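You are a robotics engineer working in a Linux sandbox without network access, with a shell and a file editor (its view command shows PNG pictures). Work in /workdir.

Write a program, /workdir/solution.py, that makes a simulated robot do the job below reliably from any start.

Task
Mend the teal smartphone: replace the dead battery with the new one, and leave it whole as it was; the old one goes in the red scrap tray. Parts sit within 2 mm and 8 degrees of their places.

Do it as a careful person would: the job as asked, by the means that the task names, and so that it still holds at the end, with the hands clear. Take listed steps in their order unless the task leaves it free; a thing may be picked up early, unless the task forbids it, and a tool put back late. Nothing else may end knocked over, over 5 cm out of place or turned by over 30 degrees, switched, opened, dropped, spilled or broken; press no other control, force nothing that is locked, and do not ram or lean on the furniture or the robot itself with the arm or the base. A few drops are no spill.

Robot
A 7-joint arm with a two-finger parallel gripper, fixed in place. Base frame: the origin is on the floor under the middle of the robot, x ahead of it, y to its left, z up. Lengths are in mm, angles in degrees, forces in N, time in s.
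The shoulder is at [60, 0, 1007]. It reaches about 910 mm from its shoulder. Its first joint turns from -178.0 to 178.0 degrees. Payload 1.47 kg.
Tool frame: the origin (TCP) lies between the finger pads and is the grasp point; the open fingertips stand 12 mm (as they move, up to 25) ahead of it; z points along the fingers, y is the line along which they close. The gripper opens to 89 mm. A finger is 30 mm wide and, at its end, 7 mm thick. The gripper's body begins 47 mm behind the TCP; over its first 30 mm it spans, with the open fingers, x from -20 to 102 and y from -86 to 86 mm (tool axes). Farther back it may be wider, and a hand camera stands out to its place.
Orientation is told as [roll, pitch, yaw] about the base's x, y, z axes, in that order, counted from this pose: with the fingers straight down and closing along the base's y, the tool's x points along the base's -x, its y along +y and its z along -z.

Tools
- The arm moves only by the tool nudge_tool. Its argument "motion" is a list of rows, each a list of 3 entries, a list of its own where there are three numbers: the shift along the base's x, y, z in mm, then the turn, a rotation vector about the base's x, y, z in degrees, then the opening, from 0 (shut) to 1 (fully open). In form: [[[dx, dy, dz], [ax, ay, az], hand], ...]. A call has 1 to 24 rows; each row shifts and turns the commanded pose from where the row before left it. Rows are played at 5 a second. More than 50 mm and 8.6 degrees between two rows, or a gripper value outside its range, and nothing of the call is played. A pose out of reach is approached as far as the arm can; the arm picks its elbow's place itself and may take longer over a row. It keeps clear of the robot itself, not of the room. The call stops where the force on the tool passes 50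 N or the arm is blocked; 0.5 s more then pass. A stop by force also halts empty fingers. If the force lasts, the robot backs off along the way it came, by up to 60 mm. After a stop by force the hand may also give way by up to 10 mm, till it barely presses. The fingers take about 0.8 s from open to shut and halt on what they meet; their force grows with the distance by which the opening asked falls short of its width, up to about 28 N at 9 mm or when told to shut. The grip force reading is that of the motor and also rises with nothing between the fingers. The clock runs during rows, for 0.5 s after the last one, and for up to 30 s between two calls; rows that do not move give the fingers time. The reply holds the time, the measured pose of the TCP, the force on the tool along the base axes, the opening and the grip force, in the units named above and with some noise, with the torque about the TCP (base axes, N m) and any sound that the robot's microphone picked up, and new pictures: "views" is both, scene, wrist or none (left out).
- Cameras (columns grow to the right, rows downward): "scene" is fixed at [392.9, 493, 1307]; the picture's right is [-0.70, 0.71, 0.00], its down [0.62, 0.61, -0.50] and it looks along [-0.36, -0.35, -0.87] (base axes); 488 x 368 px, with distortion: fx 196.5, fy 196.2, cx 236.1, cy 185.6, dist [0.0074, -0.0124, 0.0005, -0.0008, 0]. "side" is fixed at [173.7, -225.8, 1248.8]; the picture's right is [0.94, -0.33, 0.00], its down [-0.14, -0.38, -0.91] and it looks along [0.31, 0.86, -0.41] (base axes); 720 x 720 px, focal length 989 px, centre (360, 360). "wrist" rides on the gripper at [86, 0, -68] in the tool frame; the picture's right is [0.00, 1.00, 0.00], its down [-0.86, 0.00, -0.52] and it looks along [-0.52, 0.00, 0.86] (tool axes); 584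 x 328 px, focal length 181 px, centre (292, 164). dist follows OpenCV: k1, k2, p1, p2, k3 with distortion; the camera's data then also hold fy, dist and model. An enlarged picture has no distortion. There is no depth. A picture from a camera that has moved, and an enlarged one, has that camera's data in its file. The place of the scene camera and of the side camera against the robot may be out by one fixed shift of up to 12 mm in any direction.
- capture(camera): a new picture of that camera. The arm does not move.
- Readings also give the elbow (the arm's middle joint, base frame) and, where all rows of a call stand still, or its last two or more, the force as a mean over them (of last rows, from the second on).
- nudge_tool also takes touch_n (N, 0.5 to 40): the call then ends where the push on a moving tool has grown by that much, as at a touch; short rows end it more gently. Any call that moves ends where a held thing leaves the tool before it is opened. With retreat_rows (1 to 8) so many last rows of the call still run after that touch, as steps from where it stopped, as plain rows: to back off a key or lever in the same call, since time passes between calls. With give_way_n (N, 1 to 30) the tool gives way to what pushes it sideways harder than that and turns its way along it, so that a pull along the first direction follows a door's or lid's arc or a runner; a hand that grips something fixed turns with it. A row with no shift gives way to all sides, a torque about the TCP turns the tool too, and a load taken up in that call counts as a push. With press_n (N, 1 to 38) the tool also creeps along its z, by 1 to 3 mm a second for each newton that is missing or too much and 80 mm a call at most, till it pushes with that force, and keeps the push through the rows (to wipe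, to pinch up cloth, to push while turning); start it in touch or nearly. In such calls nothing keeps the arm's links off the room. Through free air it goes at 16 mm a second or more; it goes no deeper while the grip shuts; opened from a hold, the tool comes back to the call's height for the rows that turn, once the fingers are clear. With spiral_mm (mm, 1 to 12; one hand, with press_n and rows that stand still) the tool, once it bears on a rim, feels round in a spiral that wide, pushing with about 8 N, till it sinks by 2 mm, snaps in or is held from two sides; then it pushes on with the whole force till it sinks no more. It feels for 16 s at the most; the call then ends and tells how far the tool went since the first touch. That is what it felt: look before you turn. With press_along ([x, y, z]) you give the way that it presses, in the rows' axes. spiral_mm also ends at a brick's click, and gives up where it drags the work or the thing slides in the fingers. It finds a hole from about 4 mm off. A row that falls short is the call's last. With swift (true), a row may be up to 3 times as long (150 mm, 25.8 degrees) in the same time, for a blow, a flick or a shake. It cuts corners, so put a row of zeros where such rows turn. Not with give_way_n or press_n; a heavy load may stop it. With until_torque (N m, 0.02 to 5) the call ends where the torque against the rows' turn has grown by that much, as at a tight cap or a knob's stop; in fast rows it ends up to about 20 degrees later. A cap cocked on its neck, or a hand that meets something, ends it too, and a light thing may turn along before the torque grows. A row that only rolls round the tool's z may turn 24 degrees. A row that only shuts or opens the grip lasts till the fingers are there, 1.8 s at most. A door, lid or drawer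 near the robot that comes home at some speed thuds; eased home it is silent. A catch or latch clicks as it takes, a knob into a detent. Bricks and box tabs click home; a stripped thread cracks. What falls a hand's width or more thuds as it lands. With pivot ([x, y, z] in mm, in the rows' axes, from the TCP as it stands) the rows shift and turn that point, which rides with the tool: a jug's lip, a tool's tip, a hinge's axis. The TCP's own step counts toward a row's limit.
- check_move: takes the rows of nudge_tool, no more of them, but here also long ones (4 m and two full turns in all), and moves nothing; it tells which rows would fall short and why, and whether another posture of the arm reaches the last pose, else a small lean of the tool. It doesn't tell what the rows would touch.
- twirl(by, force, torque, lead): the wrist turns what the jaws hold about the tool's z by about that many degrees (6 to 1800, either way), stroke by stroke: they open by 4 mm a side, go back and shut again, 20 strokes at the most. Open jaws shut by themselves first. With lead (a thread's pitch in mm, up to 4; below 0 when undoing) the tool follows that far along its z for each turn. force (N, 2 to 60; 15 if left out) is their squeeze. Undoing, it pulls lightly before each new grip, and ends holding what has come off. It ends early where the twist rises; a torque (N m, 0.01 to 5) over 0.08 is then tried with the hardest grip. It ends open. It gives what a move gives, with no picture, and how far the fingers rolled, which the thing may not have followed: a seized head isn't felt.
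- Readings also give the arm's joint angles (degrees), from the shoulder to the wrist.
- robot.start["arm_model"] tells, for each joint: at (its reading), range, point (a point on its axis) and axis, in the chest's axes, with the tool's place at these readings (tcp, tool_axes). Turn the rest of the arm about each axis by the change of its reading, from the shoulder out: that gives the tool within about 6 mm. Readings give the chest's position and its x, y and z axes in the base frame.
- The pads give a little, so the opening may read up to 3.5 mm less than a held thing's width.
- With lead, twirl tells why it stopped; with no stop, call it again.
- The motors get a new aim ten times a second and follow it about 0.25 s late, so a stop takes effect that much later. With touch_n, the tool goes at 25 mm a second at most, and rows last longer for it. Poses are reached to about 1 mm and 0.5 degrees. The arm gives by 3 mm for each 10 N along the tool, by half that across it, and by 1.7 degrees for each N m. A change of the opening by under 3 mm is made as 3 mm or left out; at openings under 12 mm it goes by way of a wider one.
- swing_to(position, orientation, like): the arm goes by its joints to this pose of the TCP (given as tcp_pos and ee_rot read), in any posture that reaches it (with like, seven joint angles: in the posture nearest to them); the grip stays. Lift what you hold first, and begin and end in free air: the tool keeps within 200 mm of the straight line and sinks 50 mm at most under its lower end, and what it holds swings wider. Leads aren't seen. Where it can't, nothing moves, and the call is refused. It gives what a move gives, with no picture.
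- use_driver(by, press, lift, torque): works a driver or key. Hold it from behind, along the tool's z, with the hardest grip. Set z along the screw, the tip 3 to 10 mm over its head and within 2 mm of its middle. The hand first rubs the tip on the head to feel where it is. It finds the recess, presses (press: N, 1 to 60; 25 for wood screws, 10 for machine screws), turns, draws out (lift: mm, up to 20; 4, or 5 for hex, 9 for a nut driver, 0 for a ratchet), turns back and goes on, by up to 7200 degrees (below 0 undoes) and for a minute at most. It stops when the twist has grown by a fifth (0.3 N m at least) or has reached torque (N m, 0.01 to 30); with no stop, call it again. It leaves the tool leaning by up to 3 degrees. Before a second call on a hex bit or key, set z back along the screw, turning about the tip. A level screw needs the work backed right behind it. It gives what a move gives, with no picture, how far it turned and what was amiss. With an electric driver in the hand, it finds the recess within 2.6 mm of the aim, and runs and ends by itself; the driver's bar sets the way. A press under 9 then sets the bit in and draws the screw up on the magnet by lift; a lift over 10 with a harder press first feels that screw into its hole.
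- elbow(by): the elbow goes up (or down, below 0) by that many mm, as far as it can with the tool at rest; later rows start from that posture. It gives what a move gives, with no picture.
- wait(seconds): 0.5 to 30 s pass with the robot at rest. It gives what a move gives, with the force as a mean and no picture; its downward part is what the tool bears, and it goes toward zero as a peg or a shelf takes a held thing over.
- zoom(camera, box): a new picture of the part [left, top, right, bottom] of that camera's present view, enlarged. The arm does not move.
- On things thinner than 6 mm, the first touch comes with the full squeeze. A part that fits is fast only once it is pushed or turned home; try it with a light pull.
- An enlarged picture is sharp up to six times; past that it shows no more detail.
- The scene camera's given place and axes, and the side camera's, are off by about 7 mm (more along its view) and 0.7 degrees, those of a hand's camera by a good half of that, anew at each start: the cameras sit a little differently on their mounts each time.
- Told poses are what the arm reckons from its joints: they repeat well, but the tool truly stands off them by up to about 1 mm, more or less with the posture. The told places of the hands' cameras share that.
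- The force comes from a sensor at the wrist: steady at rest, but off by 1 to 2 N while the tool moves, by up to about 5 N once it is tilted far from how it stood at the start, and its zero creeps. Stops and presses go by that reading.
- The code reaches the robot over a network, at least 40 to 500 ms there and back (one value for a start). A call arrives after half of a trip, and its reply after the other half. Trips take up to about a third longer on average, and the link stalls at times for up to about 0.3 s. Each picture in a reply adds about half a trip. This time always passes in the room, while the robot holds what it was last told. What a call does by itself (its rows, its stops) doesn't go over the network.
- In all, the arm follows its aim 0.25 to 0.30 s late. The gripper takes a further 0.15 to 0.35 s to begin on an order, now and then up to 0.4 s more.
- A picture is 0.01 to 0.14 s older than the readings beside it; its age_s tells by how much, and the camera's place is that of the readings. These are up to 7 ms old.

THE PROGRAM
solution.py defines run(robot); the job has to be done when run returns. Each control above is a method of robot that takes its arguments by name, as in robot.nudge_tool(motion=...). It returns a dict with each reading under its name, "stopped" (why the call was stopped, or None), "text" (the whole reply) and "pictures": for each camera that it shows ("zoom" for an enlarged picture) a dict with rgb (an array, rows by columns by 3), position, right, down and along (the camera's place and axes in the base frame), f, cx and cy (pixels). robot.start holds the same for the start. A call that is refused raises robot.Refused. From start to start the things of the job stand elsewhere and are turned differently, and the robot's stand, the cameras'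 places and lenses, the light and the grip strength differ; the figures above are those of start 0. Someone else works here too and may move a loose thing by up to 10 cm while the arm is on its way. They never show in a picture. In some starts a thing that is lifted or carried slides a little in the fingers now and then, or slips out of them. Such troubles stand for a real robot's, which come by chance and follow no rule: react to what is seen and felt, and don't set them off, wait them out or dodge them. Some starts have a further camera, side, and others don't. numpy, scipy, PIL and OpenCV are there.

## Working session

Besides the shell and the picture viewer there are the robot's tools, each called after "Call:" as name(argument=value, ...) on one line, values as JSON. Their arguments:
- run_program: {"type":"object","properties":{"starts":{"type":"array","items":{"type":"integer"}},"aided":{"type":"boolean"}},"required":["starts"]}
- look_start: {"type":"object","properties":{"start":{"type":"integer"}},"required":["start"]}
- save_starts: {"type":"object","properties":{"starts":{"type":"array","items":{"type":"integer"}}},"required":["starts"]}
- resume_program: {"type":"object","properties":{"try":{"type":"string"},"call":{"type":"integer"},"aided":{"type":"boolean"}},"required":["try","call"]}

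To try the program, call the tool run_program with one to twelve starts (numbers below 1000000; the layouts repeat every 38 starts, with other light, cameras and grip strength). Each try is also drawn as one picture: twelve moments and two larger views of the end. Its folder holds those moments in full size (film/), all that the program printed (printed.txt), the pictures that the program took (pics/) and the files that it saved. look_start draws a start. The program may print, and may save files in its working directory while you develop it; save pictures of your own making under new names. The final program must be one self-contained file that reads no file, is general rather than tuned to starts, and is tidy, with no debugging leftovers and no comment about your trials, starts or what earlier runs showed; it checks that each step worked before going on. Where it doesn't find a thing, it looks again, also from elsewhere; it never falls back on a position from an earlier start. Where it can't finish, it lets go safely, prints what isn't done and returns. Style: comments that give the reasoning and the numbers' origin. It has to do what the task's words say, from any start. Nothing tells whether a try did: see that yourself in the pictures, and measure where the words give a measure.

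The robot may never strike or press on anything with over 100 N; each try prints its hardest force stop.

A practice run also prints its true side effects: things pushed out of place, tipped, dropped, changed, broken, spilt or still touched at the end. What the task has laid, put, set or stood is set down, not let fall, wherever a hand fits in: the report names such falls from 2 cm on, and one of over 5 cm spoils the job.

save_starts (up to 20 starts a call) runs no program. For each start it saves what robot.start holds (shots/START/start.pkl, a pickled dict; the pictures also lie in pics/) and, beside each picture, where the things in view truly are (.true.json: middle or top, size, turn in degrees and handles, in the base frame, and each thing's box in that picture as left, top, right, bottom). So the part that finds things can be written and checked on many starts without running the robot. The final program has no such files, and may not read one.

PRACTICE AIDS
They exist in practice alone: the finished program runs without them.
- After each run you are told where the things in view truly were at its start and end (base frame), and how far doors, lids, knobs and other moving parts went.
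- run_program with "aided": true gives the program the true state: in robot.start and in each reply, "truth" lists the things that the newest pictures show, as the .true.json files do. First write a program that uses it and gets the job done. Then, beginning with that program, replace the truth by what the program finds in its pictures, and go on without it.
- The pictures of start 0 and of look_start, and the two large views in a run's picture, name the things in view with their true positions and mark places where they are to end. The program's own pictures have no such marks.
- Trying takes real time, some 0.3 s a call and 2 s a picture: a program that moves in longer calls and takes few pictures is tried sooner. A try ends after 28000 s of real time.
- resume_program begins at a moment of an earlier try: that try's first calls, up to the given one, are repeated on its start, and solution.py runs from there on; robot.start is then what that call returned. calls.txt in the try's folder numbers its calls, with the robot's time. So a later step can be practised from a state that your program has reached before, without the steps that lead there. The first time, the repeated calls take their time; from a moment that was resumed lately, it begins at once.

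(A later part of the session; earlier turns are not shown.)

```bash
cd /workdir && cat src/30_vision.py
```

```text
# --------------------------------------------------------------------------
# Seeing. Colour patches say roughly where a thing is; fitting its edges in an
# enlarged picture then gives its pose to one or two tenths of a millimetre.
# --------------------------------------------------------------------------


BLUR = 0.22     # no edge is sharper than this: the parts' own are rounded

# How far a guess may be off: along x, y, z, then about them.
RESTING = (5, 5, 0.15, 0.2, 0.2, 4)     # on a support of known height
LYING = (5, 5, 4, 0.3, 0.3, 4)
ANYHOW = (6, 6, 8, 10, 10, 6)
HELD = (0.5, 2, 0.7, 1, 0.5, 0.7)
BOLTED = (1, 1, 0.3, 0.1, 0.1, 0.25)

# A fit makes up for some 15 degrees, so these cover all slants up to 60 degrees.
SLANTS = [apply(spin(way), (slant, 0, 0)) for slant, step in ((20, 60), (45, 45)) for way in range(0, 360, step)]


def camera_pose(picture):
    T = pose(picture["position"])
    axes = np.column_stack([picture[key] for key in ("right", "down", "along")])
    T[:3, :3] = Rotation.from_matrix(axes).as_matrix()
    return T


class View:
    """A picture with the pose of its camera."""

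    def __init__(self, picture, at, gains=np.ones(3)):
        # Clipping after the balance keeps burnt-out white white.
        self.rgb = np.minimum(picture["rgb"] * gains, 255 * gains.min()).astype(np.float32)
        self.pose = at
        self.eye = at[:3, 3]
        self.focal = picture["f"]
        self.centre = np.array([picture["cx"], picture["cy"]])

    def sample(self, points):
        """The colours at a grid of points in space, and which of them are in the picture."""
        p = apply(inv(self.pose), points)
        q = p[..., :2] / np.maximum(p[..., 2:], 1e-3) * self.focal + self.centre - 0.5
        seen = ((q >= 0) & (q <= np.array(self.rgb.shape[1::-1]) - 1)).all(-1) & (p[..., 2] > 0)
        q = (q * seen[..., None]).astype(np.float32)
        return cv2.remap(self.rgb, q[..., 0], q[..., 1], cv2.INTER_LINEAR), seen

    def colour_maps(self, points):
        rgb, seen = self.sample(points)
        hue, saturation, value = cv2.split(cv2.cvtColor(rgb, cv2.COLOR_RGB2HSV))
        return {name: (seen & (abs(wrap(hue - middle)) <= spread) & (value >= least)
                       & (saturation >= low) & (saturation <= high)).astype(np.float32)
                for name, (middle, spread, low, high, least) in COLOURS.items()}


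def grid(T, radius, cell):
    """Points on the square of that half width around a frame's origin, in its plane."""
    s = np.arange(-math.ceil(radius / cell), math.ceil(radius / cell) + 1) * cell
    x, y = np.meshgrid(s, s)
    return apply(T, np.dstack([x, y, 0 * x]))


def stamp(x, y, width, length, yaw, radius, cell):
    """A rectangle with soft borders, turned by yaw about the middle of a small grid."""
    p = grid(level((0, 0, 0), -yaw), radius, cell)
    inside = np.clip((np.array([width, length]) / 2 - abs(p[..., :2] - (x, y))) / cell + 0.5, 0, 1)
    return inside.prod(-1).astype(np.float32)


def search(view, thing, centre, radius, heights, count, slants=((0, 0, 0),)):
    """The poses near a point, best first, at which the picture has the thing's colours:
    so many for each of these heights and slants."""
    extent = max(math.hypot(abs(x) + w / 2, abs(y) + l / 2) for _, x, y, w, l, _ in thing.patches)
    cell = max(max(thing.size) / 30, radius / 120)
    yaws = np.arange(0, thing.period, 6)
    kernels = {}
    for colour, *shape, weight in thing.patches:
        # Turned by half a turn, since a convolution turns it back.
        patch = np.array([stamp(*shape, yaw + 180, extent, cell) for yaw in yaws])
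        kernels[colour] = kernels.get(colour, 0) + weight * patch / patch.sum((1, 2), keepdims=True)
    found, rim = [], math.ceil(extent / cell)
    for z, slant in product(heights, slants):
        plane = pose((*centre[:2], z), slant)
        points = grid(plane, radius + extent, cell)
        maps = view.colour_maps(points)
        scores = sum(signal.fftconvolve(maps[c][None], k, "valid", axes=(1, 2)) for c, k in kernels.items())
        points = points[rim:-rim, rim:-rim]
        best = scores.max(0) * (np.linalg.norm(points - plane[:3, 3], axis=-1) <= radius)
        for _ in range(count):
            i = np.unravel_index(best.argmax(), best.shape)
            if best[i] > 0.25:              # a perfect likeness scores about 1
                found.append((best[i], pose(points[i], slant) @ spin(yaws[scores[:, i[0], i[1]].argmax()])))
            best[np.linalg.norm(points - points[i], axis=-1) < extent / 2] = 0
    return [T for _, T in sorted(found, key=lambda f: -f[0])]


def silhouette(edges, T, eye):
    """Where edges show from the eye: a wall that faces it shows down to its foot. Returns
    points on the outline, the directions across and along it, and how far to trust each
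    point: a wall's foot lies in shadow and seems up to 0.4 mm off."""
    out, up = edges[:, 3:5] @ T[:3, :2].T, T[:3, 2]
    wall, fillet = edges[:, 5:6], edges[:, 6:7]
    along = np.cross(up, out)
    p = apply(T, edges[:, :3]) - fillet * (out + up)
    foot = (((eye - p) * out).sum(1, keepdims=True) > fillet) * np.maximum(wall - 2 * fillet, 0)
    p -= foot * up
    across = unit(np.cross(eye - p, along))
    across *= np.sign((across * out).sum(1, keepdims=True))
    return p + fillet * across, across, along, np.where(foot[:, 0] > 1.5, 0.1, 1)


def match(view, points, across, along, mixes, reach, pixel):
    """For each outline point, the offset (mm) and height of the best colour step within reach."""
    ds = max(0.8 * pixel, reach / 10, BLUR) / 2
    s = np.arange(-int(reach / ds) - 5, int(reach / ds) + 6) * ds
    profile, seen = 0, True
    for a in (-0.5, 0, 0.5):
        rgb, inside = view.sample((points + a * along)[:, None] + s[:, None] * across[:, None])
        profile = profile + (rgb * mixes[:, None]).sum(2) / 3
        seen = seen & inside.all(1)
    # Scaled by sigma * sqrt(2 pi), the derivative's peak is the height of the step.
    drop = -ndimage.gaussian_filter1d(profile, 2, axis=1, order=1) * 5
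    peaks = (drop[:, 1:-1] >= drop[:, :-2]) & (drop[:, 1:-1] > drop[:, 2:]) & (abs(s[1:-1]) <= reach)
    merit = peaks * drop[:, 1:-1] * np.exp(-0.5 * (s[1:-1] / reach) ** 2)
    k, i = merit.argmax(1) + 1, np.arange(len(points))
    before, peak, after = drop[i, k - 1], drop[i, k], drop[i, k + 1]
    between = np.clip(0.5 * (before - after) / np.minimum(before - 2 * peak + after, -1e-6), -1, 1)
    return s[k] + ds * between, peak * (merit.max(1) > 0) * seen


def fit(view, edges, guess, spread, reach=4.0):
    """The pose near a guess that lays the edges on the picture's, and the share that it
    lays there. spread: how far off the guess may be, along and about its own axes."""
    T, prior = guess, np.array(spread, float) ** -2
    pixel = np.linalg.norm(apply(guess, edges[:, :3]) - view.eye, axis=1).mean() / view.focal
    doubt = max(0.3, pixel)         # of one edge point
    for reach in np.maximum(reach * 0.62 ** np.arange(6), max(0.6, 2 * pixel)):
        points, across, along, trust = silhouette(edges, T, view.eye)
        offset, step = match(view, points, across, along, edges[:, 7:], reach, pixel)
        normal = across @ T[:3, :3]
        J = np.hstack([normal, np.radians(np.cross(apply(inv(T), points), normal))])
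        moved, x = numbers(inv(guess) @ T), np.zeros(6)
        for scale in np.maximum(reach / np.arange(1, 5), max(0.12, pixel / 2)):
            # Steps under 4 grey levels are grain. Stray matches lose weight round by round.
            w = trust * np.clip((step - 4) / 10, 0, 1) / (1 + ((offset - J @ x) / scale) ** 2) ** 2
            w /= doubt ** 2
            x = np.linalg.solve(J.T @ (J * w[:, None]) + np.diag(prior), J.T @ (w * offset) - prior * moved)
        T = T @ pose(x[:3], x[3:])
    return T, np.mean((step > 7) & (abs(offset - J @ x) < doubt))


def best(fits):
    return max(fits, key=lambda f: f[1], default=(None, 0))


def recognise(view, thing, guesses, spread):
    """The best fit from these guesses, each in every quarter turn that looks different."""
    return best(fit(view, thing.edges, T @ spin(turn), spread, 6)
                for T in guesses for turn in range(0, thing.period, 90))


class Sighting(NamedTuple):
    pose: np.ndarray
    share: float        # of its edges that are in the picture where this pose has them
    look: Thing         # the part with its face up or down
    spread: tuple
    eye: np.ndarray


def sightings(view, part, centre, radius, floor):
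    """Fair fits of a part near a point: flat on the floor or on something else, or aslant."""
    found = []
    for look in part.looks:
        flats = search(view, look, centre, radius, floor + part.size[2] + np.array([0, 12, 24, 35]), 1)[:3]
        slants = search(view, look, centre, radius, floor + np.array([12, 24, 36]), 1, SLANTS)[:12]
        guesses = chain(product(flats, [LYING]), product(flats + slants, [ANYHOW]))
        for (T, spread), turn in product(guesses, range(0, look.period, 90)):
            found.append(Sighting(*fit(view, look.edges, T @ spin(turn), spread, 6), look, spread, view.eye))
    return [seen for seen in found if seen.share > 0.4]


def borne_out(seen, view):
    """A sighting checked in a second view. A look-alike of another size, or a slant taken
    the wrong way, agrees with one view only; a true pose with both, to within 3 or 4 mm."""
    T, share = fit(view, seen.look.edges, seen.pose, seen.spread)
    corners = seen.look.corners()
    apart = np.linalg.norm(apply(seen.pose, corners) - apply(T, corners), axis=1).max()
    # Each view is good to 0.5 mm across its line of sight and to 2.5 mm along it.
    a, b = (np.eye(3) - 0.96 * np.outer(ray, ray) for ray in unit(T[:3, 3] - np.array([seen.eye, view.eye])))
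    mean = seen.pose @ pose(turn=turn_of(inv(seen.pose) @ T) / 2)
    mean[:3, 3] = np.linalg.solve(a + b, a @ seen.pose[:3, 3] + b @ T[:3, 3])
    return seen._replace(pose=mean, share=(seen.share + share * math.exp(-(apart / 6) ** 4)) / 2)
```

```bash
cd /workdir && cat src/40_arm.py src/45_holds.py
```

```text
# --------------------------------------------------------------------------
# The arm. The "hand" is the tool's frame turned so that it reads like a part:
# origin at the TCP, x along the jaws' travel, y toward the camera, z up.
# --------------------------------------------------------------------------

FULL_GAP = 88.9             # finger_gap with the jaws fully open
FINGER_HALF_WIDTH = 15
WRIST = 290                 # from the TCP back to the wrist
REACH = 715                 # of the wrist from the shoulder; the arm is stretched at 722 mm
SLIDING_FORCE = 6           # twice what a part without clips needs to slide into its seat
STILL = (np.zeros(3), np.zeros(3))


class Setback(Exception):
    """A step has not worked. It may be tried again."""


def finger_reach(gap):
    """How far the fingertips stand ahead of the TCP. The fingers swing on 55 mm
    links, which gives the data sheet's 12 mm when open and 25 mm when shut."""
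    return math.sqrt(55 ** 2 - (gap / 2 - 9) ** 2) - 29.7


@lru_cache
def hand_points(gap):
    """Points on the outside of the hand, from the data sheet and pictures of it: fingertips,
    the fingers' thin ends and thick parts, then links, body, camera and wrist."""
    side, tip = gap / 2, -finger_reach(gap)
    right = [*product(side + np.array([0, 3.5, 7]), range(-15, 16, 5), [tip]),
             *product(side + np.array([0, 7]), (-15, 15), tip + np.array([4, 8])),
             *product(side + np.array([0, 7, 14]), (-15, 0, 15), tip + np.array([12, 16, 20, 25, 32, 40])),
             (side + 48, 0, 55), (50, -22, 45), (50, 32, 45), (18, -58, 80), (15, 102, 65),
             *product([50], (-50, 50), (200, WRIST))]
    return np.vstack([right, np.multiply(right, (-1, 1, 1))])


class Arm:
    def __init__(self, robot):
        self.robot = robot
        self.snapped = False
        self.note(robot.start)
        self.opening = min(1.0, self.gap / FULL_GAP)
        self.held, self.width = None, 0     # the part in the fingers and its width between them
        self.fallen = set()                 # parts that may have come to lie any way
        self.tare = self.force
        self.shoulder = np.add(robot.start["chest position"], (60, 0, 0))
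        self.lens = robot.start["pictures"]["wrist"]
        self.camera = inv(self.hand) @ camera_pose(self.lens)   # on the hand; calibrated later
        self.gains = np.ones(3)                                 # white balance

    def note(self, reply):
        tool = pose(reply["tcp_pos"])
        tool[:3, :3] = Rotation.from_euler("xyz", reply["ee_rot"], degrees=True).as_matrix()
        self.hand = tool @ spin(90)
        self.gap = reply["finger_gap"]
        self.force = np.array(reply.get("mean force", reply["wrist_force"]))
        self.joints = np.array(reply["joint angles"])
        self.snapped |= "snap" in str(reply.get("heard"))

    def play(self, steps, **options):
        """Plays (shift, turn) steps. False if the arm was stopped on the way."""
        rows = [[list(map(float, d)), list(map(float, w)), self.opening] for d, w in steps]
        for first in range(0, len(rows), 24):
            reply = self.robot.nudge_tool(motion=rows[first:first + 24], **options)
            self.note(reply)
            if self.held and (not self.fits(self.width) or "left the tool" in reply["text"]):
                self.fallen.add(self.held)
                self.held = None
                raise Setback("it slipped out of the fingers")
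            if "out of reach" in reply["text"]:
                raise Setback("the arm does not reach that far")
            if reply["stopped"]:
                return False
        return True

    def fits(self, width):
        """Whether the jaws stand at this width. The pads give by up to 3.5 mm."""
        return -4 < self.gap - width < 2.5

    def bearing(self, T):
        x, y = T[:2, 3] - self.shoulder[:2]
        return math.degrees(math.atan2(y, x))

    def distance(self, points):
        return np.linalg.norm(points[..., :2] - self.shoulder[:2], axis=-1)

    def last_joint(self, hand):
        """About the angle of the last joint with the hand at a pose."""
        return wrap(self.bearing(hand) - yaw_of(hand) - 90)

    def overreach(self, hand):
        """How much nearer the hand has to come for its wrist to be within reach."""
        wrist = apply(hand, WRIST * UP)
        return self.distance(wrist) - math.sqrt(REACH ** 2 - (wrist[2] - self.shoulder[2]) ** 2)

    def reaches(self, hand):
        """The wrist cannot lean the hand outward by over 40 degrees, and past a slope of 62
        its housing would come down to the things on the bench."""
        outward = (inv(spin(self.bearing(hand))) @ hand)[0, 2]
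        return (self.overreach(hand) < 0 and abs(self.last_joint(hand)) < 160
                and outward < math.sin(math.radians(40)) and slope_of(hand) < 62)

    def move(self, goal, step=40.0, rest=1, **options):
        """A straight move. It turns the way round that keeps the last joint in its range."""
        start = self.hand
        yaw = wrap(yaw_of(goal) - yaw_of(start))
        roll = self.joints[6] + wrap(self.bearing(goal) - self.bearing(start)) - yaw
        yaw += roll - wrap(roll)
        lean = turn_of(inv(spin(yaw) @ start) @ goal)
        way = goal[:3, 3] - start[:3, 3]
        n = math.ceil(max(np.linalg.norm(way) / step, (abs(yaw) + np.linalg.norm(lean)) / 8, 1))
        path = [spin(yaw * k / n) @ start @ pose(turn=lean * k / n) for k in range(n + 1)]
        steps = [(way / n, turn_of(b @ inv(a))) for a, b in zip(path, path[1:])]
        return self.play(steps + [STILL] * rest, **options)

    def go(self, goal, step=40.0):
        """A move through free air, to the pose or as near to it as is within reach."""
        nearer = apply(spin(self.bearing(goal @ pose(WRIST * UP))), (-max(self.overreach(goal), 0), 0, 0))
        if not self.move(shifted(goal, nearer), step):
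            raise Setback("the arm was stopped on its way")

    def untwist(self):
        """Brings the elbow back over the line from shoulder to hand. It wanders some 20 degrees
        a round trip, and from far out it may whip round when the hand nears the robot. Each
        swing takes back 30 degrees at most, which keeps the (upright) hand within about 10 mm."""
        for _ in range(6):
            q = self.joints
            if abs(q[2]) < 10:
                return
            upright = (self.bearing(self.hand), q[1] * math.cos(math.radians(q[2])), 0, q[3], 0, q[5],
                       self.last_joint(self.hand))
            like = q + (upright - q) * min(1, 30 / abs(q[2]))
            angles = Rotation.from_matrix((self.hand @ spin(-90))[:3, :3]).as_euler("xyz", degrees=True)
            try:
                self.note(self.robot.swing_to(position=self.hand[:3, 3].tolist(),
                                              orientation=angles.tolist(), like=like.tolist()))
            except self.robot.Refused:
                return

    def rise(self, z, step=40.0):
        if self.hand[2, 3] < z - 2:
            self.go(at_height(self.hand, z), step)

    def feel(self, goal, step):
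        """Moves toward a goal in steps of this size; True if it meets something first. The
        force reading wavers by 1 to 2 N in motion, so a touch counts when it comes twice."""
        for _ in range(8):
            before = self.hand[:3, 3]
            if self.move(goal, step, rest=0, touch_n=2.5):
                return False
            if np.linalg.norm(self.hand[:3, 3] - before) < 1:
                break
            step = 1
        return True

    def settle(self, goal, tolerance):
        """Homes in on a pose. The joints move in steps that are up to 1 mm at the hand,
        so correcting the whole error at once would overshoot."""
        for _ in range(6):
            error, turn = goal[:3, 3] - self.hand[:3, 3], turn_of(goal @ inv(self.hand))
            if (abs(error) <= tolerance).all() and np.linalg.norm(turn) < 0.3:
                return
            self.play([(0.65 * error, 0.65 * turn)])

    def push(self, force, lowest, highest):
        """Pushes down with up to this force, until a clip snaps or the TCP is at its lowest,
        but only lightly above the highest. Returns the height reached, with the load taken off.

        The arm gives 3 mm per 10 N along the tool and 1.5 mm across it. Following most of
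        the side force lets a part slide down its chamfers and leaves it unstrained."""
        self.snapped = False
        for _ in range(40):
            load = self.force - self.tare
            limit = force if self.hand[2, 3] < highest else SLIDING_FORCE
            if load[2] >= limit or self.snapped or self.hand[2, 3] <= lowest:
                break
            down = np.clip((limit - load[2]) / 4, 1, 2) if load[2] > 3 else 1
            self.play([((*0.12 * load[:2], -down), np.zeros(3)), STILL, STILL])
        height = self.hand[2, 3]
        for _ in range(20):
            load = self.force - self.tare
            if load[2] < 2.5:
                break
            self.play([((*0.12 * load[:2], np.clip(load[2] / 3.5, 1, 5)), np.zeros(3)), STILL, STILL])
        return height

    def zero_force(self):
        self.play([STILL] * 2)
        self.tare = self.force

    def set_gap(self, gap):
        self.held = None
        self.opening = float(np.clip(gap / FULL_GAP, 0, 1))
        self.play([STILL] * 2)

    def wide_view(self):
        picture = self.robot.capture(camera="wrist")["pictures"]["wrist"]
        return View(picture, self.hand @ self.camera, self.gains)

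    def close_view(self, points):
        """The closest picture (six times at most) that holds these points."""
        size = np.array(self.lens["rgb"].shape[1::-1])
        p = apply(inv(self.hand @ self.camera), points)
        q = p[:, :2] / np.maximum(p[:, 2:], 1) * self.lens["f"] + (self.lens["cx"], self.lens["cy"])
        q = np.clip(q, 0, size)
        half = size * np.clip((np.ptp(q, axis=0) / size).max(), 1 / 6, 1) / 2
        middle = np.clip((q.min(0) + q.max(0)) / 2, half, size - half)
        box = [int(round(b)) for b in (*(middle - half), *(middle + half))]
        picture = self.robot.zoom(camera="wrist", box=box)["pictures"]["zoom"]
        return View(picture, self.hand @ self.camera, self.gains)


# --------------------------------------------------------------------------
# Ways to hold a part. Only the usual hold fits into the phone; the others are
# for a part that has slipped or been moved to where the usual one has no room.
# --------------------------------------------------------------------------

FINGER_PLAY = 4.5   # between each open finger and the part
FINGER_ROOM = 13    # that play and a finger's thickness
TIP_LEAN = 60       # a face-down part is taken with the hand leaned this far one way,
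TIP_TURN = 110      # and put down 20 degrees past upright, with the hand leaned the other way


@dataclass(eq=False)
class Hold:
    hand: np.ndarray    # in the part's frame
    width: float        # between the jaws
    turn: int = 0       # of the jaws' line against the part's x
    cost: float = 0     # 0 for the usual hold


def hold_on(part, turn, lean, along):
    """The hold with the hand so turned and leaned, at that place (-1 to 1) along the part.
    Upright fingers may stand out over its end; of leaned ones only a corner takes it."""
    width, length = part.size[:2]
    middle = 0
    if turn % 180:
        width, length, middle = length + part.tab, width, part.tab / 2
    offset = along * (0.375 * length + (0 if lean else 8))
    leaned = pose(turn=(lean, 0, 0))
    lowest = apply(leaned, (0, -FINGER_HALF_WIDTH * np.sign(lean), -finger_reach(width)))
    hand = level((0, middle, 0), turn) @ shifted(leaned, (0, offset, -part.depth) - lowest)
    usual = (turn, lean, along) == (0, part.lean, 0)
    return Hold(hand, width, turn, 0 if usual else 4 + abs(lean) / 60 + abs(along) / 2)


def unlike(hand, other):
    """About how far (mm) the fingers of two hand poses are apart, either way round."""
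    between = inv(hand) @ other
    return np.linalg.norm(between[:3, 3]) + slope_of(between) / 3 + 40 * (1 - abs(between[0, 0]))


def usual_hold(part):
    return hold_on(part, 0, part.lean, 0)


def all_holds(part):
    ways = product(range(0, 360, 90), range(-45, 61, 15), (0, -0.5, 0.5, -1, 1))
    holds = [hold_on(part, *way) for way in ways]
    return [hold for hold in holds if hold.width + 2 * FINGER_PLAY <= FULL_GAP]


def tipping_holds(part):
    """Holds at either end, by which a part can be stood on its other end."""
    turns = (180, 0) if part.size[1] > part.size[0] else (90, 270)
    return [replace(hold_on(part, turn, TIP_LEAN, -1), cost=-4) for turn in turns]


def tipped(part, hold):
    """The pose in which a face-down part is let go so that it falls over onto its back, in
    the frame that it then has. The hand's camera stays 10 mm above the floor."""
    T = spin(hold.turn + 180) @ pose((0, -max(part.size) / 3, 0), (-TIP_TURN, 0, 0)) @ spin(-hold.turn)
    lowest = min(apply(T, part.corners())[:, 2].min(),
                 apply(T @ hold.hand, hand_points(hold.width))[:, 2].min() - CLUTTER)
    return shifted(T, -(lowest + part.size[2]) * UP)
```

```bash
cd /workdir && sed -n 1,330p src/50_job.py
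```

```text
# --------------------------------------------------------------------------
# The job.
# --------------------------------------------------------------------------

HOVER = 50          # TCP over the phone's top when empty: even leaned fingers clear it by 20 mm
CARRY = 5           # a carried part's underside over the phone's top: 44 mm over the mat
BACK = 30           # parts are put no farther back than this, to keep the hand off the leaflet
MAP_CELL = 2        # of the map of the mat
TRIES = 8

# Hand poses (see Job.beside) that show the whole mat, each past other sides of the things on it.
LOOKOUTS = [(70, 45, 140, 0), (170, -30, 140, 0), (30, -110, 140, 0), (130, 20, 140, -90)]

# Where to aim, off the seat's middle, while a part does not go in.
AIMS = [(0, 0, 0), (0, 0.8, 0), (0, -0.8, 0), (0.8, 0, 0), (-0.8, 0, 0)]


class Job:
    def __init__(self, robot):
        self.robot = robot
        self.arm = Arm(robot)
        self.phone = None       # the phone's frame
        self.tray = None
        self.green = np.ones((1, 1), bool)      # the map: where the mat was seen bare
        self.places = {}        # where each part's upper side was last known to be
        self.face_down = set()
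        self.hold = None        # how the held part was taken
        self.grip = None        # its pose in the hand
        self.failed = []        # hand poses at which taking it has not worked

    @property
    def top(self):
        return self.phone[2, 3]

    @property
    def mat(self):
        return self.top - PHONE_HEIGHT

    def seat(self, part):
        return self.phone @ pose(part.seat)

    def gate(self, part):
        return self.seat(part) @ level(*part.gate)

    def beside(self, x, y, z, yaw=0):
        """A pose in the phone's frame, with x counted toward the robot."""
        side = np.sign(apply(inv(self.phone), self.arm.shoulder)[0])
        return self.phone @ level((side * x, y, z), yaw)

    # ---- Getting to know the bench ----

    def spot_phone(self):
        """Looks for the phone from where the hand is. The leaflet's drawings have its colour,
        but no mat around them and not its size, so each candidate's edges are checked."""
        arm = self.arm
        for rough in search(arm.wide_view(), PHONE, arm.shoulder, 850, [BENCH + PHONE_HEIGHT], 3):
            view = arm.close_view(apply(rough, COVER.corners(30)))
            heights = rough[2, 3] + np.arange(-60, 61, 20)
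            guesses = search(view, COVER, rough[:3, 3], 90, heights, 1)[:3]
            T, share = recognise(view, COVER, guesses, (8, 8, 20, 0.5, 0.5, 5))
            if share > 0.6:
                return flat(T)
        return None

    def find_phone(self):
        arm = self.arm
        arm.set_gap(FULL_GAP)
        self.phone = self.spot_phone()
        if self.phone is None:
            # Look again toward what the fixed camera takes for the phone, then to either side.
            scene = self.robot.capture(camera="scene")["pictures"]["scene"]
            hints = search(View(scene, camera_pose(scene)), PHONE, arm.shoulder, 850,
                           [BENCH + PHONE_HEIGHT], 1)
            ahead = arm.bearing(hints[0] if hints else arm.hand)
            for bearing in ahead + np.array([0, -15, 15, -35]):
                point = apply(level(arm.shoulder, bearing), (400, 0, 0))
                arm.go(level((*point[:2], arm.hand[2, 3]), yaw_of(arm.hand)))
                self.phone = self.spot_phone()
                if self.phone is not None:
                    break
            else:
                raise Setback("the phone is not to be seen")
        # Come in high, over the phone's lower end and the robot's side, away from the leaflet.
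        arm.go(level((*self.beside(80, -40, 0)[:2, 3], arm.hand[2, 3]), yaw_of(arm.hand)))
        # Most of the ring from 100 to 130 mm around the phone is bare mat.
        points = grid(at_height(self.phone, self.mat), 130, 4)
        rgb, seen = self.look_out(0).sample(points)
        ring = seen & (np.linalg.norm(points - points.mean((0, 1)), axis=-1) > 100)
        greener = rgb[..., 1] / (rgb[..., [0, 2]].mean(-1) + 1)
        mat = ring & (greener > np.median(greener[ring]))
        arm.gains = arm.gains * MAT_RGB / np.median(rgb[mat], axis=0)

    def look_out(self, k):
        """The view from one of the lookouts."""
        self.lift_hand()
        self.arm.go(self.beside(*LOOKOUTS[k]))
        self.arm.untwist()
        return self.arm.wide_view()

    def lift_hand(self):
        """Takes the empty hand up, sets it upright and opens its fingers out of the picture."""
        arm = self.arm
        arm.rise(self.top + HOVER)
        if slope_of(arm.hand) > 5:
            arm.go(flat(arm.hand))
        if arm.gap < FULL_GAP - 3:
            arm.set_gap(FULL_GAP)

    def calibrate(self):
        """The camera sits several mm off its told place. Views of the cover with the hand
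        turned and shifted give all of that error but its height; a touch gives the height."""
        arm, hands, seen = self.arm, [], []
        for x, y, yaw in ((0, -45, 0), (0, 0, -45), (0, 0, 45), (25, 0, 0), (0, 0, 0)):
            arm.go(self.beside(x, y, HOVER + 15, yaw))
            view = arm.close_view(apply(self.phone, COVER.corners(14)))
            guesses = search(view, COVER, self.phone[:3, 3], 25, self.top + np.array([-10, 0, 10]), 1)
            T, share = recognise(view, COVER, guesses[:2], (8, 8, 15, 1, 1, 5))
            if share > 0.65:
                hands.append(arm.hand)
                seen.append(inv(view.pose) @ fit(view, COVER.edges, T, ANYHOW, 1)[0])
        if len(seen) < 4:
            raise Setback("the cover is not to be made out from close by")
        top = self.touch(self.phone, 25)

        def misfit(x):
            """Each view's disagreement with a camera and a phone pose, over its usual scatter."""
            camera, phone = arm.camera @ pose(x[:3], x[3:6]), level((*x[6:8], top), x[8])
            errors = [numbers(inv(phone) @ hand @ camera @ T) for hand, T in zip(hands, seen)]
            return np.r_[np.ravel(errors / np.array([0.2, 0.2, 0.3, 0.12, 0.25, 0.2])), x[3:6] / 0.5]

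        x = least_squares(misfit, np.r_[np.zeros(6), self.phone[:2, 3], yaw_of(self.phone)]).x
        if abs(misfit(x)).max() > 8:
            raise Setback("the views of the cover disagree")
        arm.camera, self.phone = arm.camera @ pose(x[:3], x[3:6]), level((*x[6:8], top), x[8])
        self.places = {part: self.seat(part) for part in (COVER, COIL, BRACKET, DEAD_BATTERY)}

    def touch(self, T, doubt):
        """The height of the surface at a frame's origin, felt with the shut fingers."""
        arm, reach = self.arm, finger_reach(0)
        arm.go(at_height(T, max(T[2, 3] + reach + doubt, self.top + HOVER - 10)))
        arm.set_gap(0)
        arm.zero_force()
        if not (arm.feel(shifted(T, (reach + 3) * UP), 2.5)
                or arm.feel(shifted(T, (reach - doubt) * UP), 1.5)):
            raise Setback("there is nothing to be felt where the part should be")
        return arm.hand[2, 3] - reach

    # ---- Finding things ----

    def hover(self, part, T, away_from=(0, 0, 0)):
        """Takes the hand over a part as for the usual hold; turned or nearer where that is out
        of reach, too close to the leaflet, or has the camera where it is not wanted."""
        arm, hold = self.arm, usual_hold(part)
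        if abs(arm.joints[2]) > 35:         # the elbow has wandered; it is put right up there
            self.look_out(0)
        self.lift_hand()
        inward = apply(spin(arm.bearing(T)), (-1, 0, 0))
        for nearer, turn in product(range(0, 200, 20), (0, -90, 90, 180)):
            hand = shifted(at_height(flat(T) @ spin(turn) @ hold.hand, self.top + HOVER), nearer * inward)
            if self.clash(hand, hold.width, self.green) == 0 and math.dist((hand @ arm.camera)[:3, 3], away_from) > 60:
                arm.go(hand)
                return
        raise Setback("the hand cannot get over it")

    def measure(self, part, look, guess):
        """A part's exact pose near a close guess, seen with the arm as it is to take it."""
        self.hover(part, guess)
        view = self.arm.close_view(apply(guess, part.corners(14)))
        return best(fit(view, look.edges, guess, RESTING, reach) for reach in (1.5, 4))

    def merit(self, part, seen):
        """What speaks for a sighting. Edges that only the part's other side has count as half
        found. Slanted poses have more freedom to fit by chance; large turns are less likely."""
        known = len(seen.look.edges) / max(len(look.edges) for look in part.looks)
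        turned = abs(wrap(yaw_of(seen.pose) - yaw_of(self.places.get(part, seen.pose)), seen.look.period))
        return known * seen.share + (1 - known) / 2 - 0.05 * (seen.spread == ANYHOW) - turned / 3000

    def sight(self, part, guess):
        """Makes out a part near a guess, however it lies, from two sides. None if it is not there."""

        def look(radius):
            view = self.arm.close_view(apply(guess, part.corners(radius)))
            found = sightings(view, part, guess[:3, 3], radius, self.mat)
            return view, [seen for seen in found if self.may_lie_at(part, seen.pose)]

        for _ in range(3):
            self.hover(part, guess)
            first, found = look(45)
            if not found:
                return None
            aim, guess = guess, max(found, key=partial(self.merit, part)).pose
            if math.dist(aim[:2, 3], guess[:2, 3]) < 25:
                break
        self.hover(part, guess, away_from=first.eye)
        second, more = look(25)
        found = [borne_out(seen, second) for seen in found] + [borne_out(seen, first) for seen in more]
        return max(found, key=partial(self.merit, part))

    def may_lie_at(self, part, T):
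        """Rules out look-alikes: the leaflet's drawings, the clamps' bright jaws, and what is
        under the mat's level or beyond the hand's longest reach."""
        x, y, _ = apply(inv(self.phone), T[:3, 3])
        jaw = part is BRACKET and abs(x) < 12 and 55 < abs(y) < 85
        return y < LEAFLET + 20 and not jaw and T[2, 3] > self.mat and self.arm.distance(T[:3, 3]) < REACH + 240

    def candidates(self, part):
        """Places to try: where it last was, then whatever looks like it from there and
        from each lookout."""
        views = (self.look_out(k) for k in range(len(LOOKOUTS)))
        if part in self.places:
            yield self.places[part]
            views = chain([self.arm.wide_view()], views)
        heights = self.mat + part.size[2] + np.array([0, 16, 32])
        for view in views:
            for look in part.looks:
                found = search(view, look, self.phone[:3, 3], 330, heights, 4)
                yield from [T for T in found if self.may_lie_at(part, T)][:4]

    def hunt(self, part):
        """The first clear sighting of a part; failing that, the best of all."""
        tried, found = [], []
        for guess in self.candidates(part):
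            if all(math.dist(guess[:2, 3], T[:2, 3]) > 20 for T in tried):
                tried.append(guess)
                if seen := self.sight(part, guess):
                    if seen.share > 0.68:
                        return seen
                    found.append(seen)
        if best(found)[1] < 0.52:
            raise Setback("it is not to be seen")
        return best(found)

    def locate(self, part):
        """Finds a part: with one look if it is as it was left, or else by a hunt."""
        last, share = self.places.get(part), 0
        if last is not None and part not in self.arm.fallen:
            T, share = self.measure(part, part.looks[part in self.face_down], last)
        if share < 0.65:
            T, _, look, *_ = self.hunt(part)
            # A part that looks the same both ways round is taken to have turned the lesser way.
            if last is not None and abs(wrap(yaw_of(T) - yaw_of(last))) > look.period / 2:
                T = T @ spin(180)
            if self.on_mat(part, T):
                T = at_height(flat(T), self.mat + part.size[2])
            T, _ = best([(T, 0.5), self.measure(part, look, T)])
            (self.face_down.discard if look is part else self.face_down.add)(part)
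            self.arm.fallen.discard(part)
        self.places[part] = T
        return T

    def on_mat(self, part, T):
        """With one edge on the lowest thing here, the foot plate, a part's middle is 4 mm higher."""
        return T[2, 3] < self.mat + part.size[2] + 2.5 and slope_of(T) < 6

    def see_tray(self, view):
        """Notes where the tray is, if over half of its rim shows."""
        guesses = search(view, TRAY, self.phone[:3, 3], 330, [self.mat + TRAY.size[2]], 2)
        T, share = recognise(view, TRAY, guesses + [self.tray] * (self.tray is not None), RESTING)
        if share > 0.55:
            self.tray = T
        return share > 0.55

    def see_board(self):
        """The phone's frame as seen now: the arm's reckoning varies by up to 1 mm with its posture."""
        view = self.arm.close_view(apply(self.phone, [(x, y, -4) for x in (-30, 30) for y in (30, 60)]))
        T, share = fit(view, BOARD, self.phone, BOLTED, 1.5)
        return T if share > 0.4 else self.phone

    def see_grip(self, part):
        """Measures how the part sits in the fingers, where it may have slid or swung."""
        expected = self.arm.hand @ self.grip
        view = self.arm.close_view(apply(expected, part.corners(6)))
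        T, share = fit(view, part.edges, expected, HELD, 1.5)
        slides = [pose((0, y, z), (swing, 0, 0))
                  for y in (-5, 0, 5) for z in (0, -2.5) for swing in (-14, -7, 0, 7, 14)]
        other, better = best(fit(view, part.edges, expected @ s, HELD, 3) for s in slides if share < 0.8)
        if better > share + 0.2:
            T, share = other, better
        if share > 0.4:
            self.grip = inv(self.arm.hand) @ T
        return share > 0.4

    # ---- Room for the parts and the hand ----

    def map_points(self):
        return grid(at_height(self.phone, self.mat), 280, MAP_CELL)

    def bare_mat(self, view):
        return ndimage.median_filter(view.colour_maps(self.map_points())["mat"], 3) > 0

    def survey(self):
        """Maps the mat: what one view finds hidden behind a thing, another shows.
        True if the tray was seen too."""
        views = [self.look_out(k) for k in range(3)]
        self.green = np.any([self.bare_mat(view) for view in views], axis=0)
        return any(self.see_tray(view) for view in views)

    def area(self, T, width, length):
        """The map's cells under a rectangle around a frame's origin."""
        return (abs(apply(inv(T), self.map_points())[..., :2]) < (width / 2, length / 2)).all(-1)

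    def clash(self, hand, width, green):
        """How badly the open hand would meet things at a pose: 0 if not at all, about 4
        with a fingertip's corner on something, 30 with a whole fingertip."""
        if not self.arm.reaches(hand):
            return math.inf
        points = apply(hand, hand_points(width + 2 * FINGER_PLAY))
        x, y, _ = apply(inv(self.phone), points).T
        cell = np.clip(np.round(np.array([y, x]) / MAP_CELL).astype(int) + len(green) // 2, 0, len(green) - 1)
        ground = np.where(green[tuple(cell)], 0, CLUTTER)
        if self.tray is not None:
            outside = (abs(apply(inv(self.tray), points)[:, :2]) - np.divide(TRAY.size[:2], 2)).max(1)
            ground = np.select([outside < -5, outside < 1], [TRAY_FLOOR, TRAY.size[2]], ground)
        for w, l, h in FIXTURE:
            ground[(abs(x) < w / 2 + 0.5) & (abs(y) < l / 2 + 0.5)] = h
        ground = np.maximum(ground, (y - LEAFLET) / 0.7)
        depth = np.maximum(self.mat + ground - points[:, 2], 0)
        return min(depth.max(), 3) + np.sum(depth ** 2) / 50

    def choose_hold(self, part):
        """The hold with the most room on a part that has just been located."""
        T, upset = self.places[part], self.needs_turning(part)
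        off = inv(self.seat(part)) @ T
        if np.linalg.norm(off[:3, 3]) < 3 and slope_of(off) < 3 and not upset:
            return usual_hold(part)
        green = self.green | self.bare_mat(self.arm.wide_view())

        def cost(hold):
            hand = T @ hold.hand
            askew = (hand[2, 0] / 0.2) ** 2         # with one finger lower, that one meets the floor
```

```bash
cd /workdir && sed -n 330,630p src/50_job.py
```

```text
            askew = (hand[2, 0] / 0.2) ** 2         # with one finger lower, that one meets the floor
            again = sum(12 * math.exp(-unlike(hand, other) / 12) for other in self.failed)
            return hold.cost + self.clash(hand, hold.width, green) + askew + slope_of(hand) / 45 + again

        hold = min(all_holds(part) + tipping_holds(part) * upset, key=cost)
        if math.isinf(cost(hold)):
            raise Setback("it is out of reach")
        return hold

    def open_mat(self, part):
        """Two maps: where the part may lie, and where the fingers may stand. They may also
        stand beyond the mat's border, and in the room kept for taking the other parts again."""
        labels, _ = ndimage.label(self.green)
        for_part = labels == np.bincount(labels[self.green]).argmax()
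        border = cv2.convexHull(cv2.findNonZero(for_part.astype(np.uint8)))
        whole = cv2.fillConvexPoly(np.zeros(for_part.shape, np.uint8), border, 1)
        for_fingers = for_part | ~ndimage.binary_erosion(whole, iterations=2)
        for other, T in self.places.items():
            if other is not part:
                for_fingers &= ~self.area(T, *other.size[:2])
                for_part &= for_fingers & ~self.area(T, other.size[0] + 2 * FINGER_ROOM, 2 * FINGER_HALF_WIDTH)
        return for_part & ~self.area(self.phone, *FIXTURE[0][:2]), for_fingers

    def spots(self, part, near, holds, free):
        """The poses, nearest first, at which a part lies within the free area and the holds
        are well within reach. Those toward the leaflet count as farther."""
        points, (w, l, h) = self.map_points()[::2, ::2], part.size
        back = np.maximum(apply(inv(self.phone), points)[..., 1] - BACK, 0)
        found = []
        for yaw in range(0, 360, 15):
            shape = stamp(0, part.tab / 2, w, l + part.tab, yaw + 180, 72, MAP_CELL)
            fits = signal.fftconvolve(~free, shape, "same")[::2, ::2] < 0.5
            heading = yaw_of(self.phone) + yaw
            for hold in holds:
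                fits &= self.arm.distance(points + apply(spin(heading) @ hold.hand, WRIST * UP)) < REACH - 12
            cost = np.linalg.norm(points - near[:3, 3], axis=-1) + abs(wrap(heading - yaw_of(near))) / 3 + 3 * back
            found += zip(cost[fits], points[fits] + h * UP, repeat(heading))
        return (level(point, heading) for _, point, heading in sorted(found, key=lambda f: f[0]))

    def free_spot(self, part, near, holds):
        """A place to lay a part, near a pose and with room for these holds. The margin
        around it is cut where room is short; in the end the least cramped place has to do."""
        maps, cramped = self.open_mat(part), []
        for margin in (20, 12, 6, 3, 0):
            for_part, for_fingers = (ndimage.distance_transform_edt(m) * MAP_CELL > margin for m in maps)
            for spot in self.spots(part, near, holds, for_part):
                clash = sum(self.clash(spot @ hold.hand, hold.width, for_fingers) for hold in holds)
                if clash == 0:
                    return spot
                if margin == 0 and clash < math.inf:
                    cramped.append((spot, -clash))
        if not cramped:
            raise Setback("there is no free place on the mat")
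        return best(cramped)[0]

    # ---- Handling ----

    def take(self, part):
        """Picks up a part that has just been located."""
        arm, T, hold = self.arm, self.places[part], self.choose_hold(part)
        goal = T @ hold.hand
        self.failed.append(goal)
        out = unit(UP - goal[2, 0] * goal[:3, 0])       # upward, but with each finger in its plane
        arm.set_gap(hold.width + 2 * FINGER_PLAY)
        start = shifted(goal, (arm.hand - goal)[2, 3] / out[2] * out)
        if hold.cost:
            arm.go(flat(start))         # turned upright, the hand does not swing its wrist wide
        arm.go(start)
        above = shifted(goal, (part.depth + 3) * out)
        if arm.feel(above, 5):
            raise Setback("something is in the fingers' way")
        arm.settle(above, (0.45, 0.45, 1))
        if not arm.feel(goal, 2) or arm.hand[2, 3] < goal[2, 3] + 1:
            arm.settle(goal, (1, 1, 0.4))
        elif arm.hand[2, 3] > goal[2, 3] + part.depth - 2:
            raise Setback("the fingers do not get down beside it")
        arm.set_gap(0)
        width = hold.width
        if hold.turn % 180 and arm.fits(width - part.tab):      # a finger has passed beside the tab
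            width, T = width - part.tab, T @ pose((0, part.tab / 2, 0))
        # A hold that reads narrow is on an edge only; it has to do if no better one is to be had.
        if not arm.fits(width) or (arm.gap < width - 1 and len(self.failed) < 3):
            arm.set_gap(max(arm.gap, hold.width) + 2 * FINGER_PLAY)
            raise Setback("the fingers did not close on it")
        arm.held, arm.width, self.hold, self.grip = part, width, hold, inv(arm.hand) @ T
        # Squeezing frees the clips, so it comes out with no pull to speak of.
        if not arm.move(shifted(arm.hand, 9 * UP), 3, rest=0, touch_n=20):
            arm.set_gap(hold.width + 2 * FINGER_PLAY)
            raise Setback("it does not come away")
        self.failed = []
        if self.on_mat(part, T):
            self.green |= self.area(T @ pose((0, part.tab / 2, 0)), part.size[0] + 8, part.size[1] + part.tab + 8)

    def carry(self, part, T):
        """Takes the held part over a place, no higher than it takes to pass over the phone."""
        arm, goal = self.arm, T @ inv(self.grip)
        way = [goal]
        if self.hold.cost and abs(wrap(yaw_of(goal) - yaw_of(arm.hand))) > 25:
            way = [flat(arm.hand), flat(goal), goal]
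        body = np.vstack([apply(self.grip, part.corners()), hand_points(arm.width)])
        z = self.top + CARRY - min((body @ hand[2, :3]).min() for hand in [arm.hand] + way)
        try:
            arm.rise(z, 20)
            for hand in way:
                arm.go(at_height(hand, z), 25)
        finally:
            self.places[part] = at_height(flat(arm.hand @ self.grip), self.mat + part.size[2])

    def release(self):
        self.arm.set_gap(self.arm.width + 2 * FINGER_PLAY)
        self.arm.go(shifted(self.arm.hand, 12 * UP), 6)

    def set_down(self, part, T):
        """Lowers the held part until it touches, and lets go unless that is too early.
        How it sits in the fingers is known less well in an unusual hold."""
        arm = self.arm
        self.carry(part, T)
        doubt = 3.5 if self.hold.cost == 0 and self.see_grip(part) else 10
        goal = T @ inv(self.grip)
        if not arm.feel(shifted(goal, doubt * UP), 5):
            arm.feel(shifted(goal, -4 * UP), 1.5)
        if arm.hand[2, 3] > goal[2, 3] + doubt:
            self.green &= np.linalg.norm(self.map_points() - T[:3, 3], axis=-1) > 25
            raise Setback("the place is not free")
        self.release()

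    def needs_turning(self, part):
        return part in self.face_down and part is not DEAD_BATTERY      # scrap may lie either way up

    def put_aside(self, part):
        """Lays the held part on a free place, turning it face up if it was taken for that."""
        arm, tipping = self.arm, self.hold.cost < 0
        at_release = tipped(part, self.hold) if tipping else np.eye(4)
        then = tipping_holds(part)[0] if self.needs_turning(part) and not tipping else usual_hold(part)
        here = arm.hand @ self.grip
        leaving = self.hold.cost == 0 and math.dist(here[:3, 3], self.seat(part)[:3, 3]) < 25
        spot = self.free_spot(part, self.gate(part) if leaving else here,
                              [Hold(at_release @ self.hold.hand, arm.width), then])
        if leaving:
            self.carry(part, self.gate(part))
        self.set_down(part, spot @ at_release)
        self.places[part] = spot
        if tipping:
            arm.fallen.add(part)
        if not self.on_mat(part, self.locate(part)):
            raise Setback("it does not lie flat on the mat")

    def fetch(self, part):
        """Gets a part that has just been located into the usual hold, face up. One that
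        lies too awkwardly for that is first laid out afresh."""
        for _ in range(4):
            self.take(part)
            if self.hold.cost == 0 and not self.needs_turning(part):
                return
            self.put_aside(part)
        raise Setback("it cannot be got into the usual hold")

    # ---- The steps. Each begins with empty fingers, from whatever an earlier try has left. ----

    def park(self, part):
        self.survey()
        if not self.on_mat(part, self.locate(part)) or self.choose_hold(part).cost:
            self.take(part)
            self.put_aside(part)

    def in_tray(self, part):
        corners = apply(inv(self.tray) @ self.locate(part), part.corners())
        return (abs(corners[:, :2]) < np.divide(TRAY.size[:2], 2)).all() and corners[:, 2].max() < -5

    def tray_spot(self, part):
        """The held part in the tray's middle: square to it and across the phone, which keeps
        the camera off the leaflet, or else turned to where the hand has most room."""
        yaw = yaw_of(self.phone) - 90 + wrap(yaw_of(self.tray) - yaw_of(self.phone), 90)
        middle = level((*self.tray[:2, 3], self.mat + TRAY_FLOOR + part.size[2]), yaw)
        spots = [middle @ spin(turn) @ pose((0, -part.tab / 2, 0)) for turn in sorted(range(-180, 180, 15), key=abs)]
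        return min(spots, key=lambda T: self.clash(T @ self.hold.hand, self.hold.width, self.green))

    def scrap(self, part):
        if not (self.survey() or self.see_tray(self.look_out(3))):
            raise Setback("the tray is not to be seen")
        if self.in_tray(part):
            return
        self.fetch(part)
        for _ in range(4):          # the tray may be moved while the hand is on its way
            aim = self.tray
            self.carry(part, self.tray_spot(part))
            if self.see_tray(self.arm.wide_view()) and math.dist(self.tray[:2, 3], aim[:2, 3]) < 10:
                break
        else:
            raise Setback("the tray is not under the hand")
        spot = self.tray_spot(part)
        self.set_down(part, spot)
        self.places[part] = spot
        if not self.in_tray(part):
            raise Setback("it is not in the tray")

    def install(self, part):
        self.survey()
        self.locate(part)
        self.fetch(part)
        self.carry(part, self.gate(part))
        if not any(self.insert(part, aim) for aim in AIMS):
            raise Setback("it does not go down into its seat")
        self.places[part] = self.seat(part)
        self.release()
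        self.check_seat(part)

    def insert(self, part, aim):
        """Lowers the held part into its seat and pushes it home; False if it stays high."""
        arm = self.arm
        # Right over its seat the cover would hide the board.
        self.carry(part, self.seat(part) @ pose((0, -42 if part is COVER else 0, 0)))
        seat = self.see_board() @ pose(part.seat)
        if part is COVER:
            self.carry(part, seat)
        if not self.see_grip(part):
            raise Setback("it is not to be made out in the fingers")
        # The fingertips have 1.2 mm to the floor; a swing of 4 degrees takes 1 mm of that.
        off = self.hold.hand @ self.grip
        if abs(off[1, 3]) > part.room or off[2, 3] > 1 or np.linalg.norm(turn_of(off)) > 4:
            raise Setback("it sits askew in the fingers")
        goal = seat @ pose(aim) @ inv(self.grip)
        above = shifted(goal, (part.size[2] + 1.5) * UP)
        arm.feel(above, 3)
        arm.settle(above, (0.3, 0.3, 1))
        arm.zero_force()
        arm.feel(shifted(goal, 1.5 * UP), 1)
        return self.press_home(part, goal[2, 3])

    def press_home(self, part, z):
        """Pushes on a part that is home with the TCP at that height. Before its clips catch,
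        it stands up to 1.6 mm high; if it is well above that, it is on a rim and is not forced."""
        highest = z + (2.6 if part.snap else 1.2)
        height = self.arm.push(part.snap or SLIDING_FORCE, z - 2, highest)
        return self.arm.snapped or height < highest

    def check_seat(self, part):
        """Sees that the part is in its place, and feels that it is all the way down."""
        T = self.locate(part)
        seat = self.seat(part) if part is COVER else self.see_board() @ pose(part.seat)
        off = inv(seat) @ T
        if np.linalg.norm(off[:2, 3]) > 1.6 or abs(wrap(yaw_of(off), part.period)) > 3:
            raise Setback("it is not in its seat")
        limit = self.seat(part)[2, 3] + 0.8
        if self.touch(seat, 5) > limit:
            self.press_home(part, seat[2, 3] + finger_reach(0))
            if self.touch(seat, 5) > limit:
                raise Setback("it stands proud of its seat")

    def persist(self, what, step, *parts):
        """Does a step, trying again after a setback. False if no try works."""
        for _ in range(TRIES):
            try:
                if self.arm.held:
                    self.put_aside(self.arm.held)
                step(*parts)
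                print("Done:", what)
                return True
            except Setback as setback:
                print(f"Setback ({what}): {setback}")
        return False

    def stand_clear(self):
        if self.phone is not None:
            self.arm.rise(self.top + 130)

    def let_go(self):
        """The last resort for a part that cannot be put aside: it is lowered where it is."""
        self.arm.feel(shifted(self.arm.hand, -80 * UP), 2)
        self.arm.set_gap(FULL_GAP)
        self.stand_clear()


def run(robot):
    job = Job(robot)
    # The leaflet's order.
    steps = [
        ("find the phone", job.find_phone),
        ("calibrate the hand camera", job.calibrate),
        ("take off the cover", job.park, COVER),
        ("take out the coil plate", job.park, COIL),
        ("take out the connector bracket", job.park, BRACKET),
        ("put the dead battery in the scrap tray", job.scrap, DEAD_BATTERY),
        ("fit the new battery", job.install, NEW_BATTERY),
        ("refit the connector bracket", job.install, BRACKET),
        ("refit the coil plate", job.install, COIL),
        ("refit the cover", job.install, COVER),
    ]
    for k, step in enumerate(steps):
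        if not job.persist(*step):
            print("Not done:", "; ".join(what for what, *_ in steps[k:]))
            break
    if not job.persist("stand clear", job.stand_clear) and job.arm.held:
        with suppress(Setback):
            job.let_go()
```

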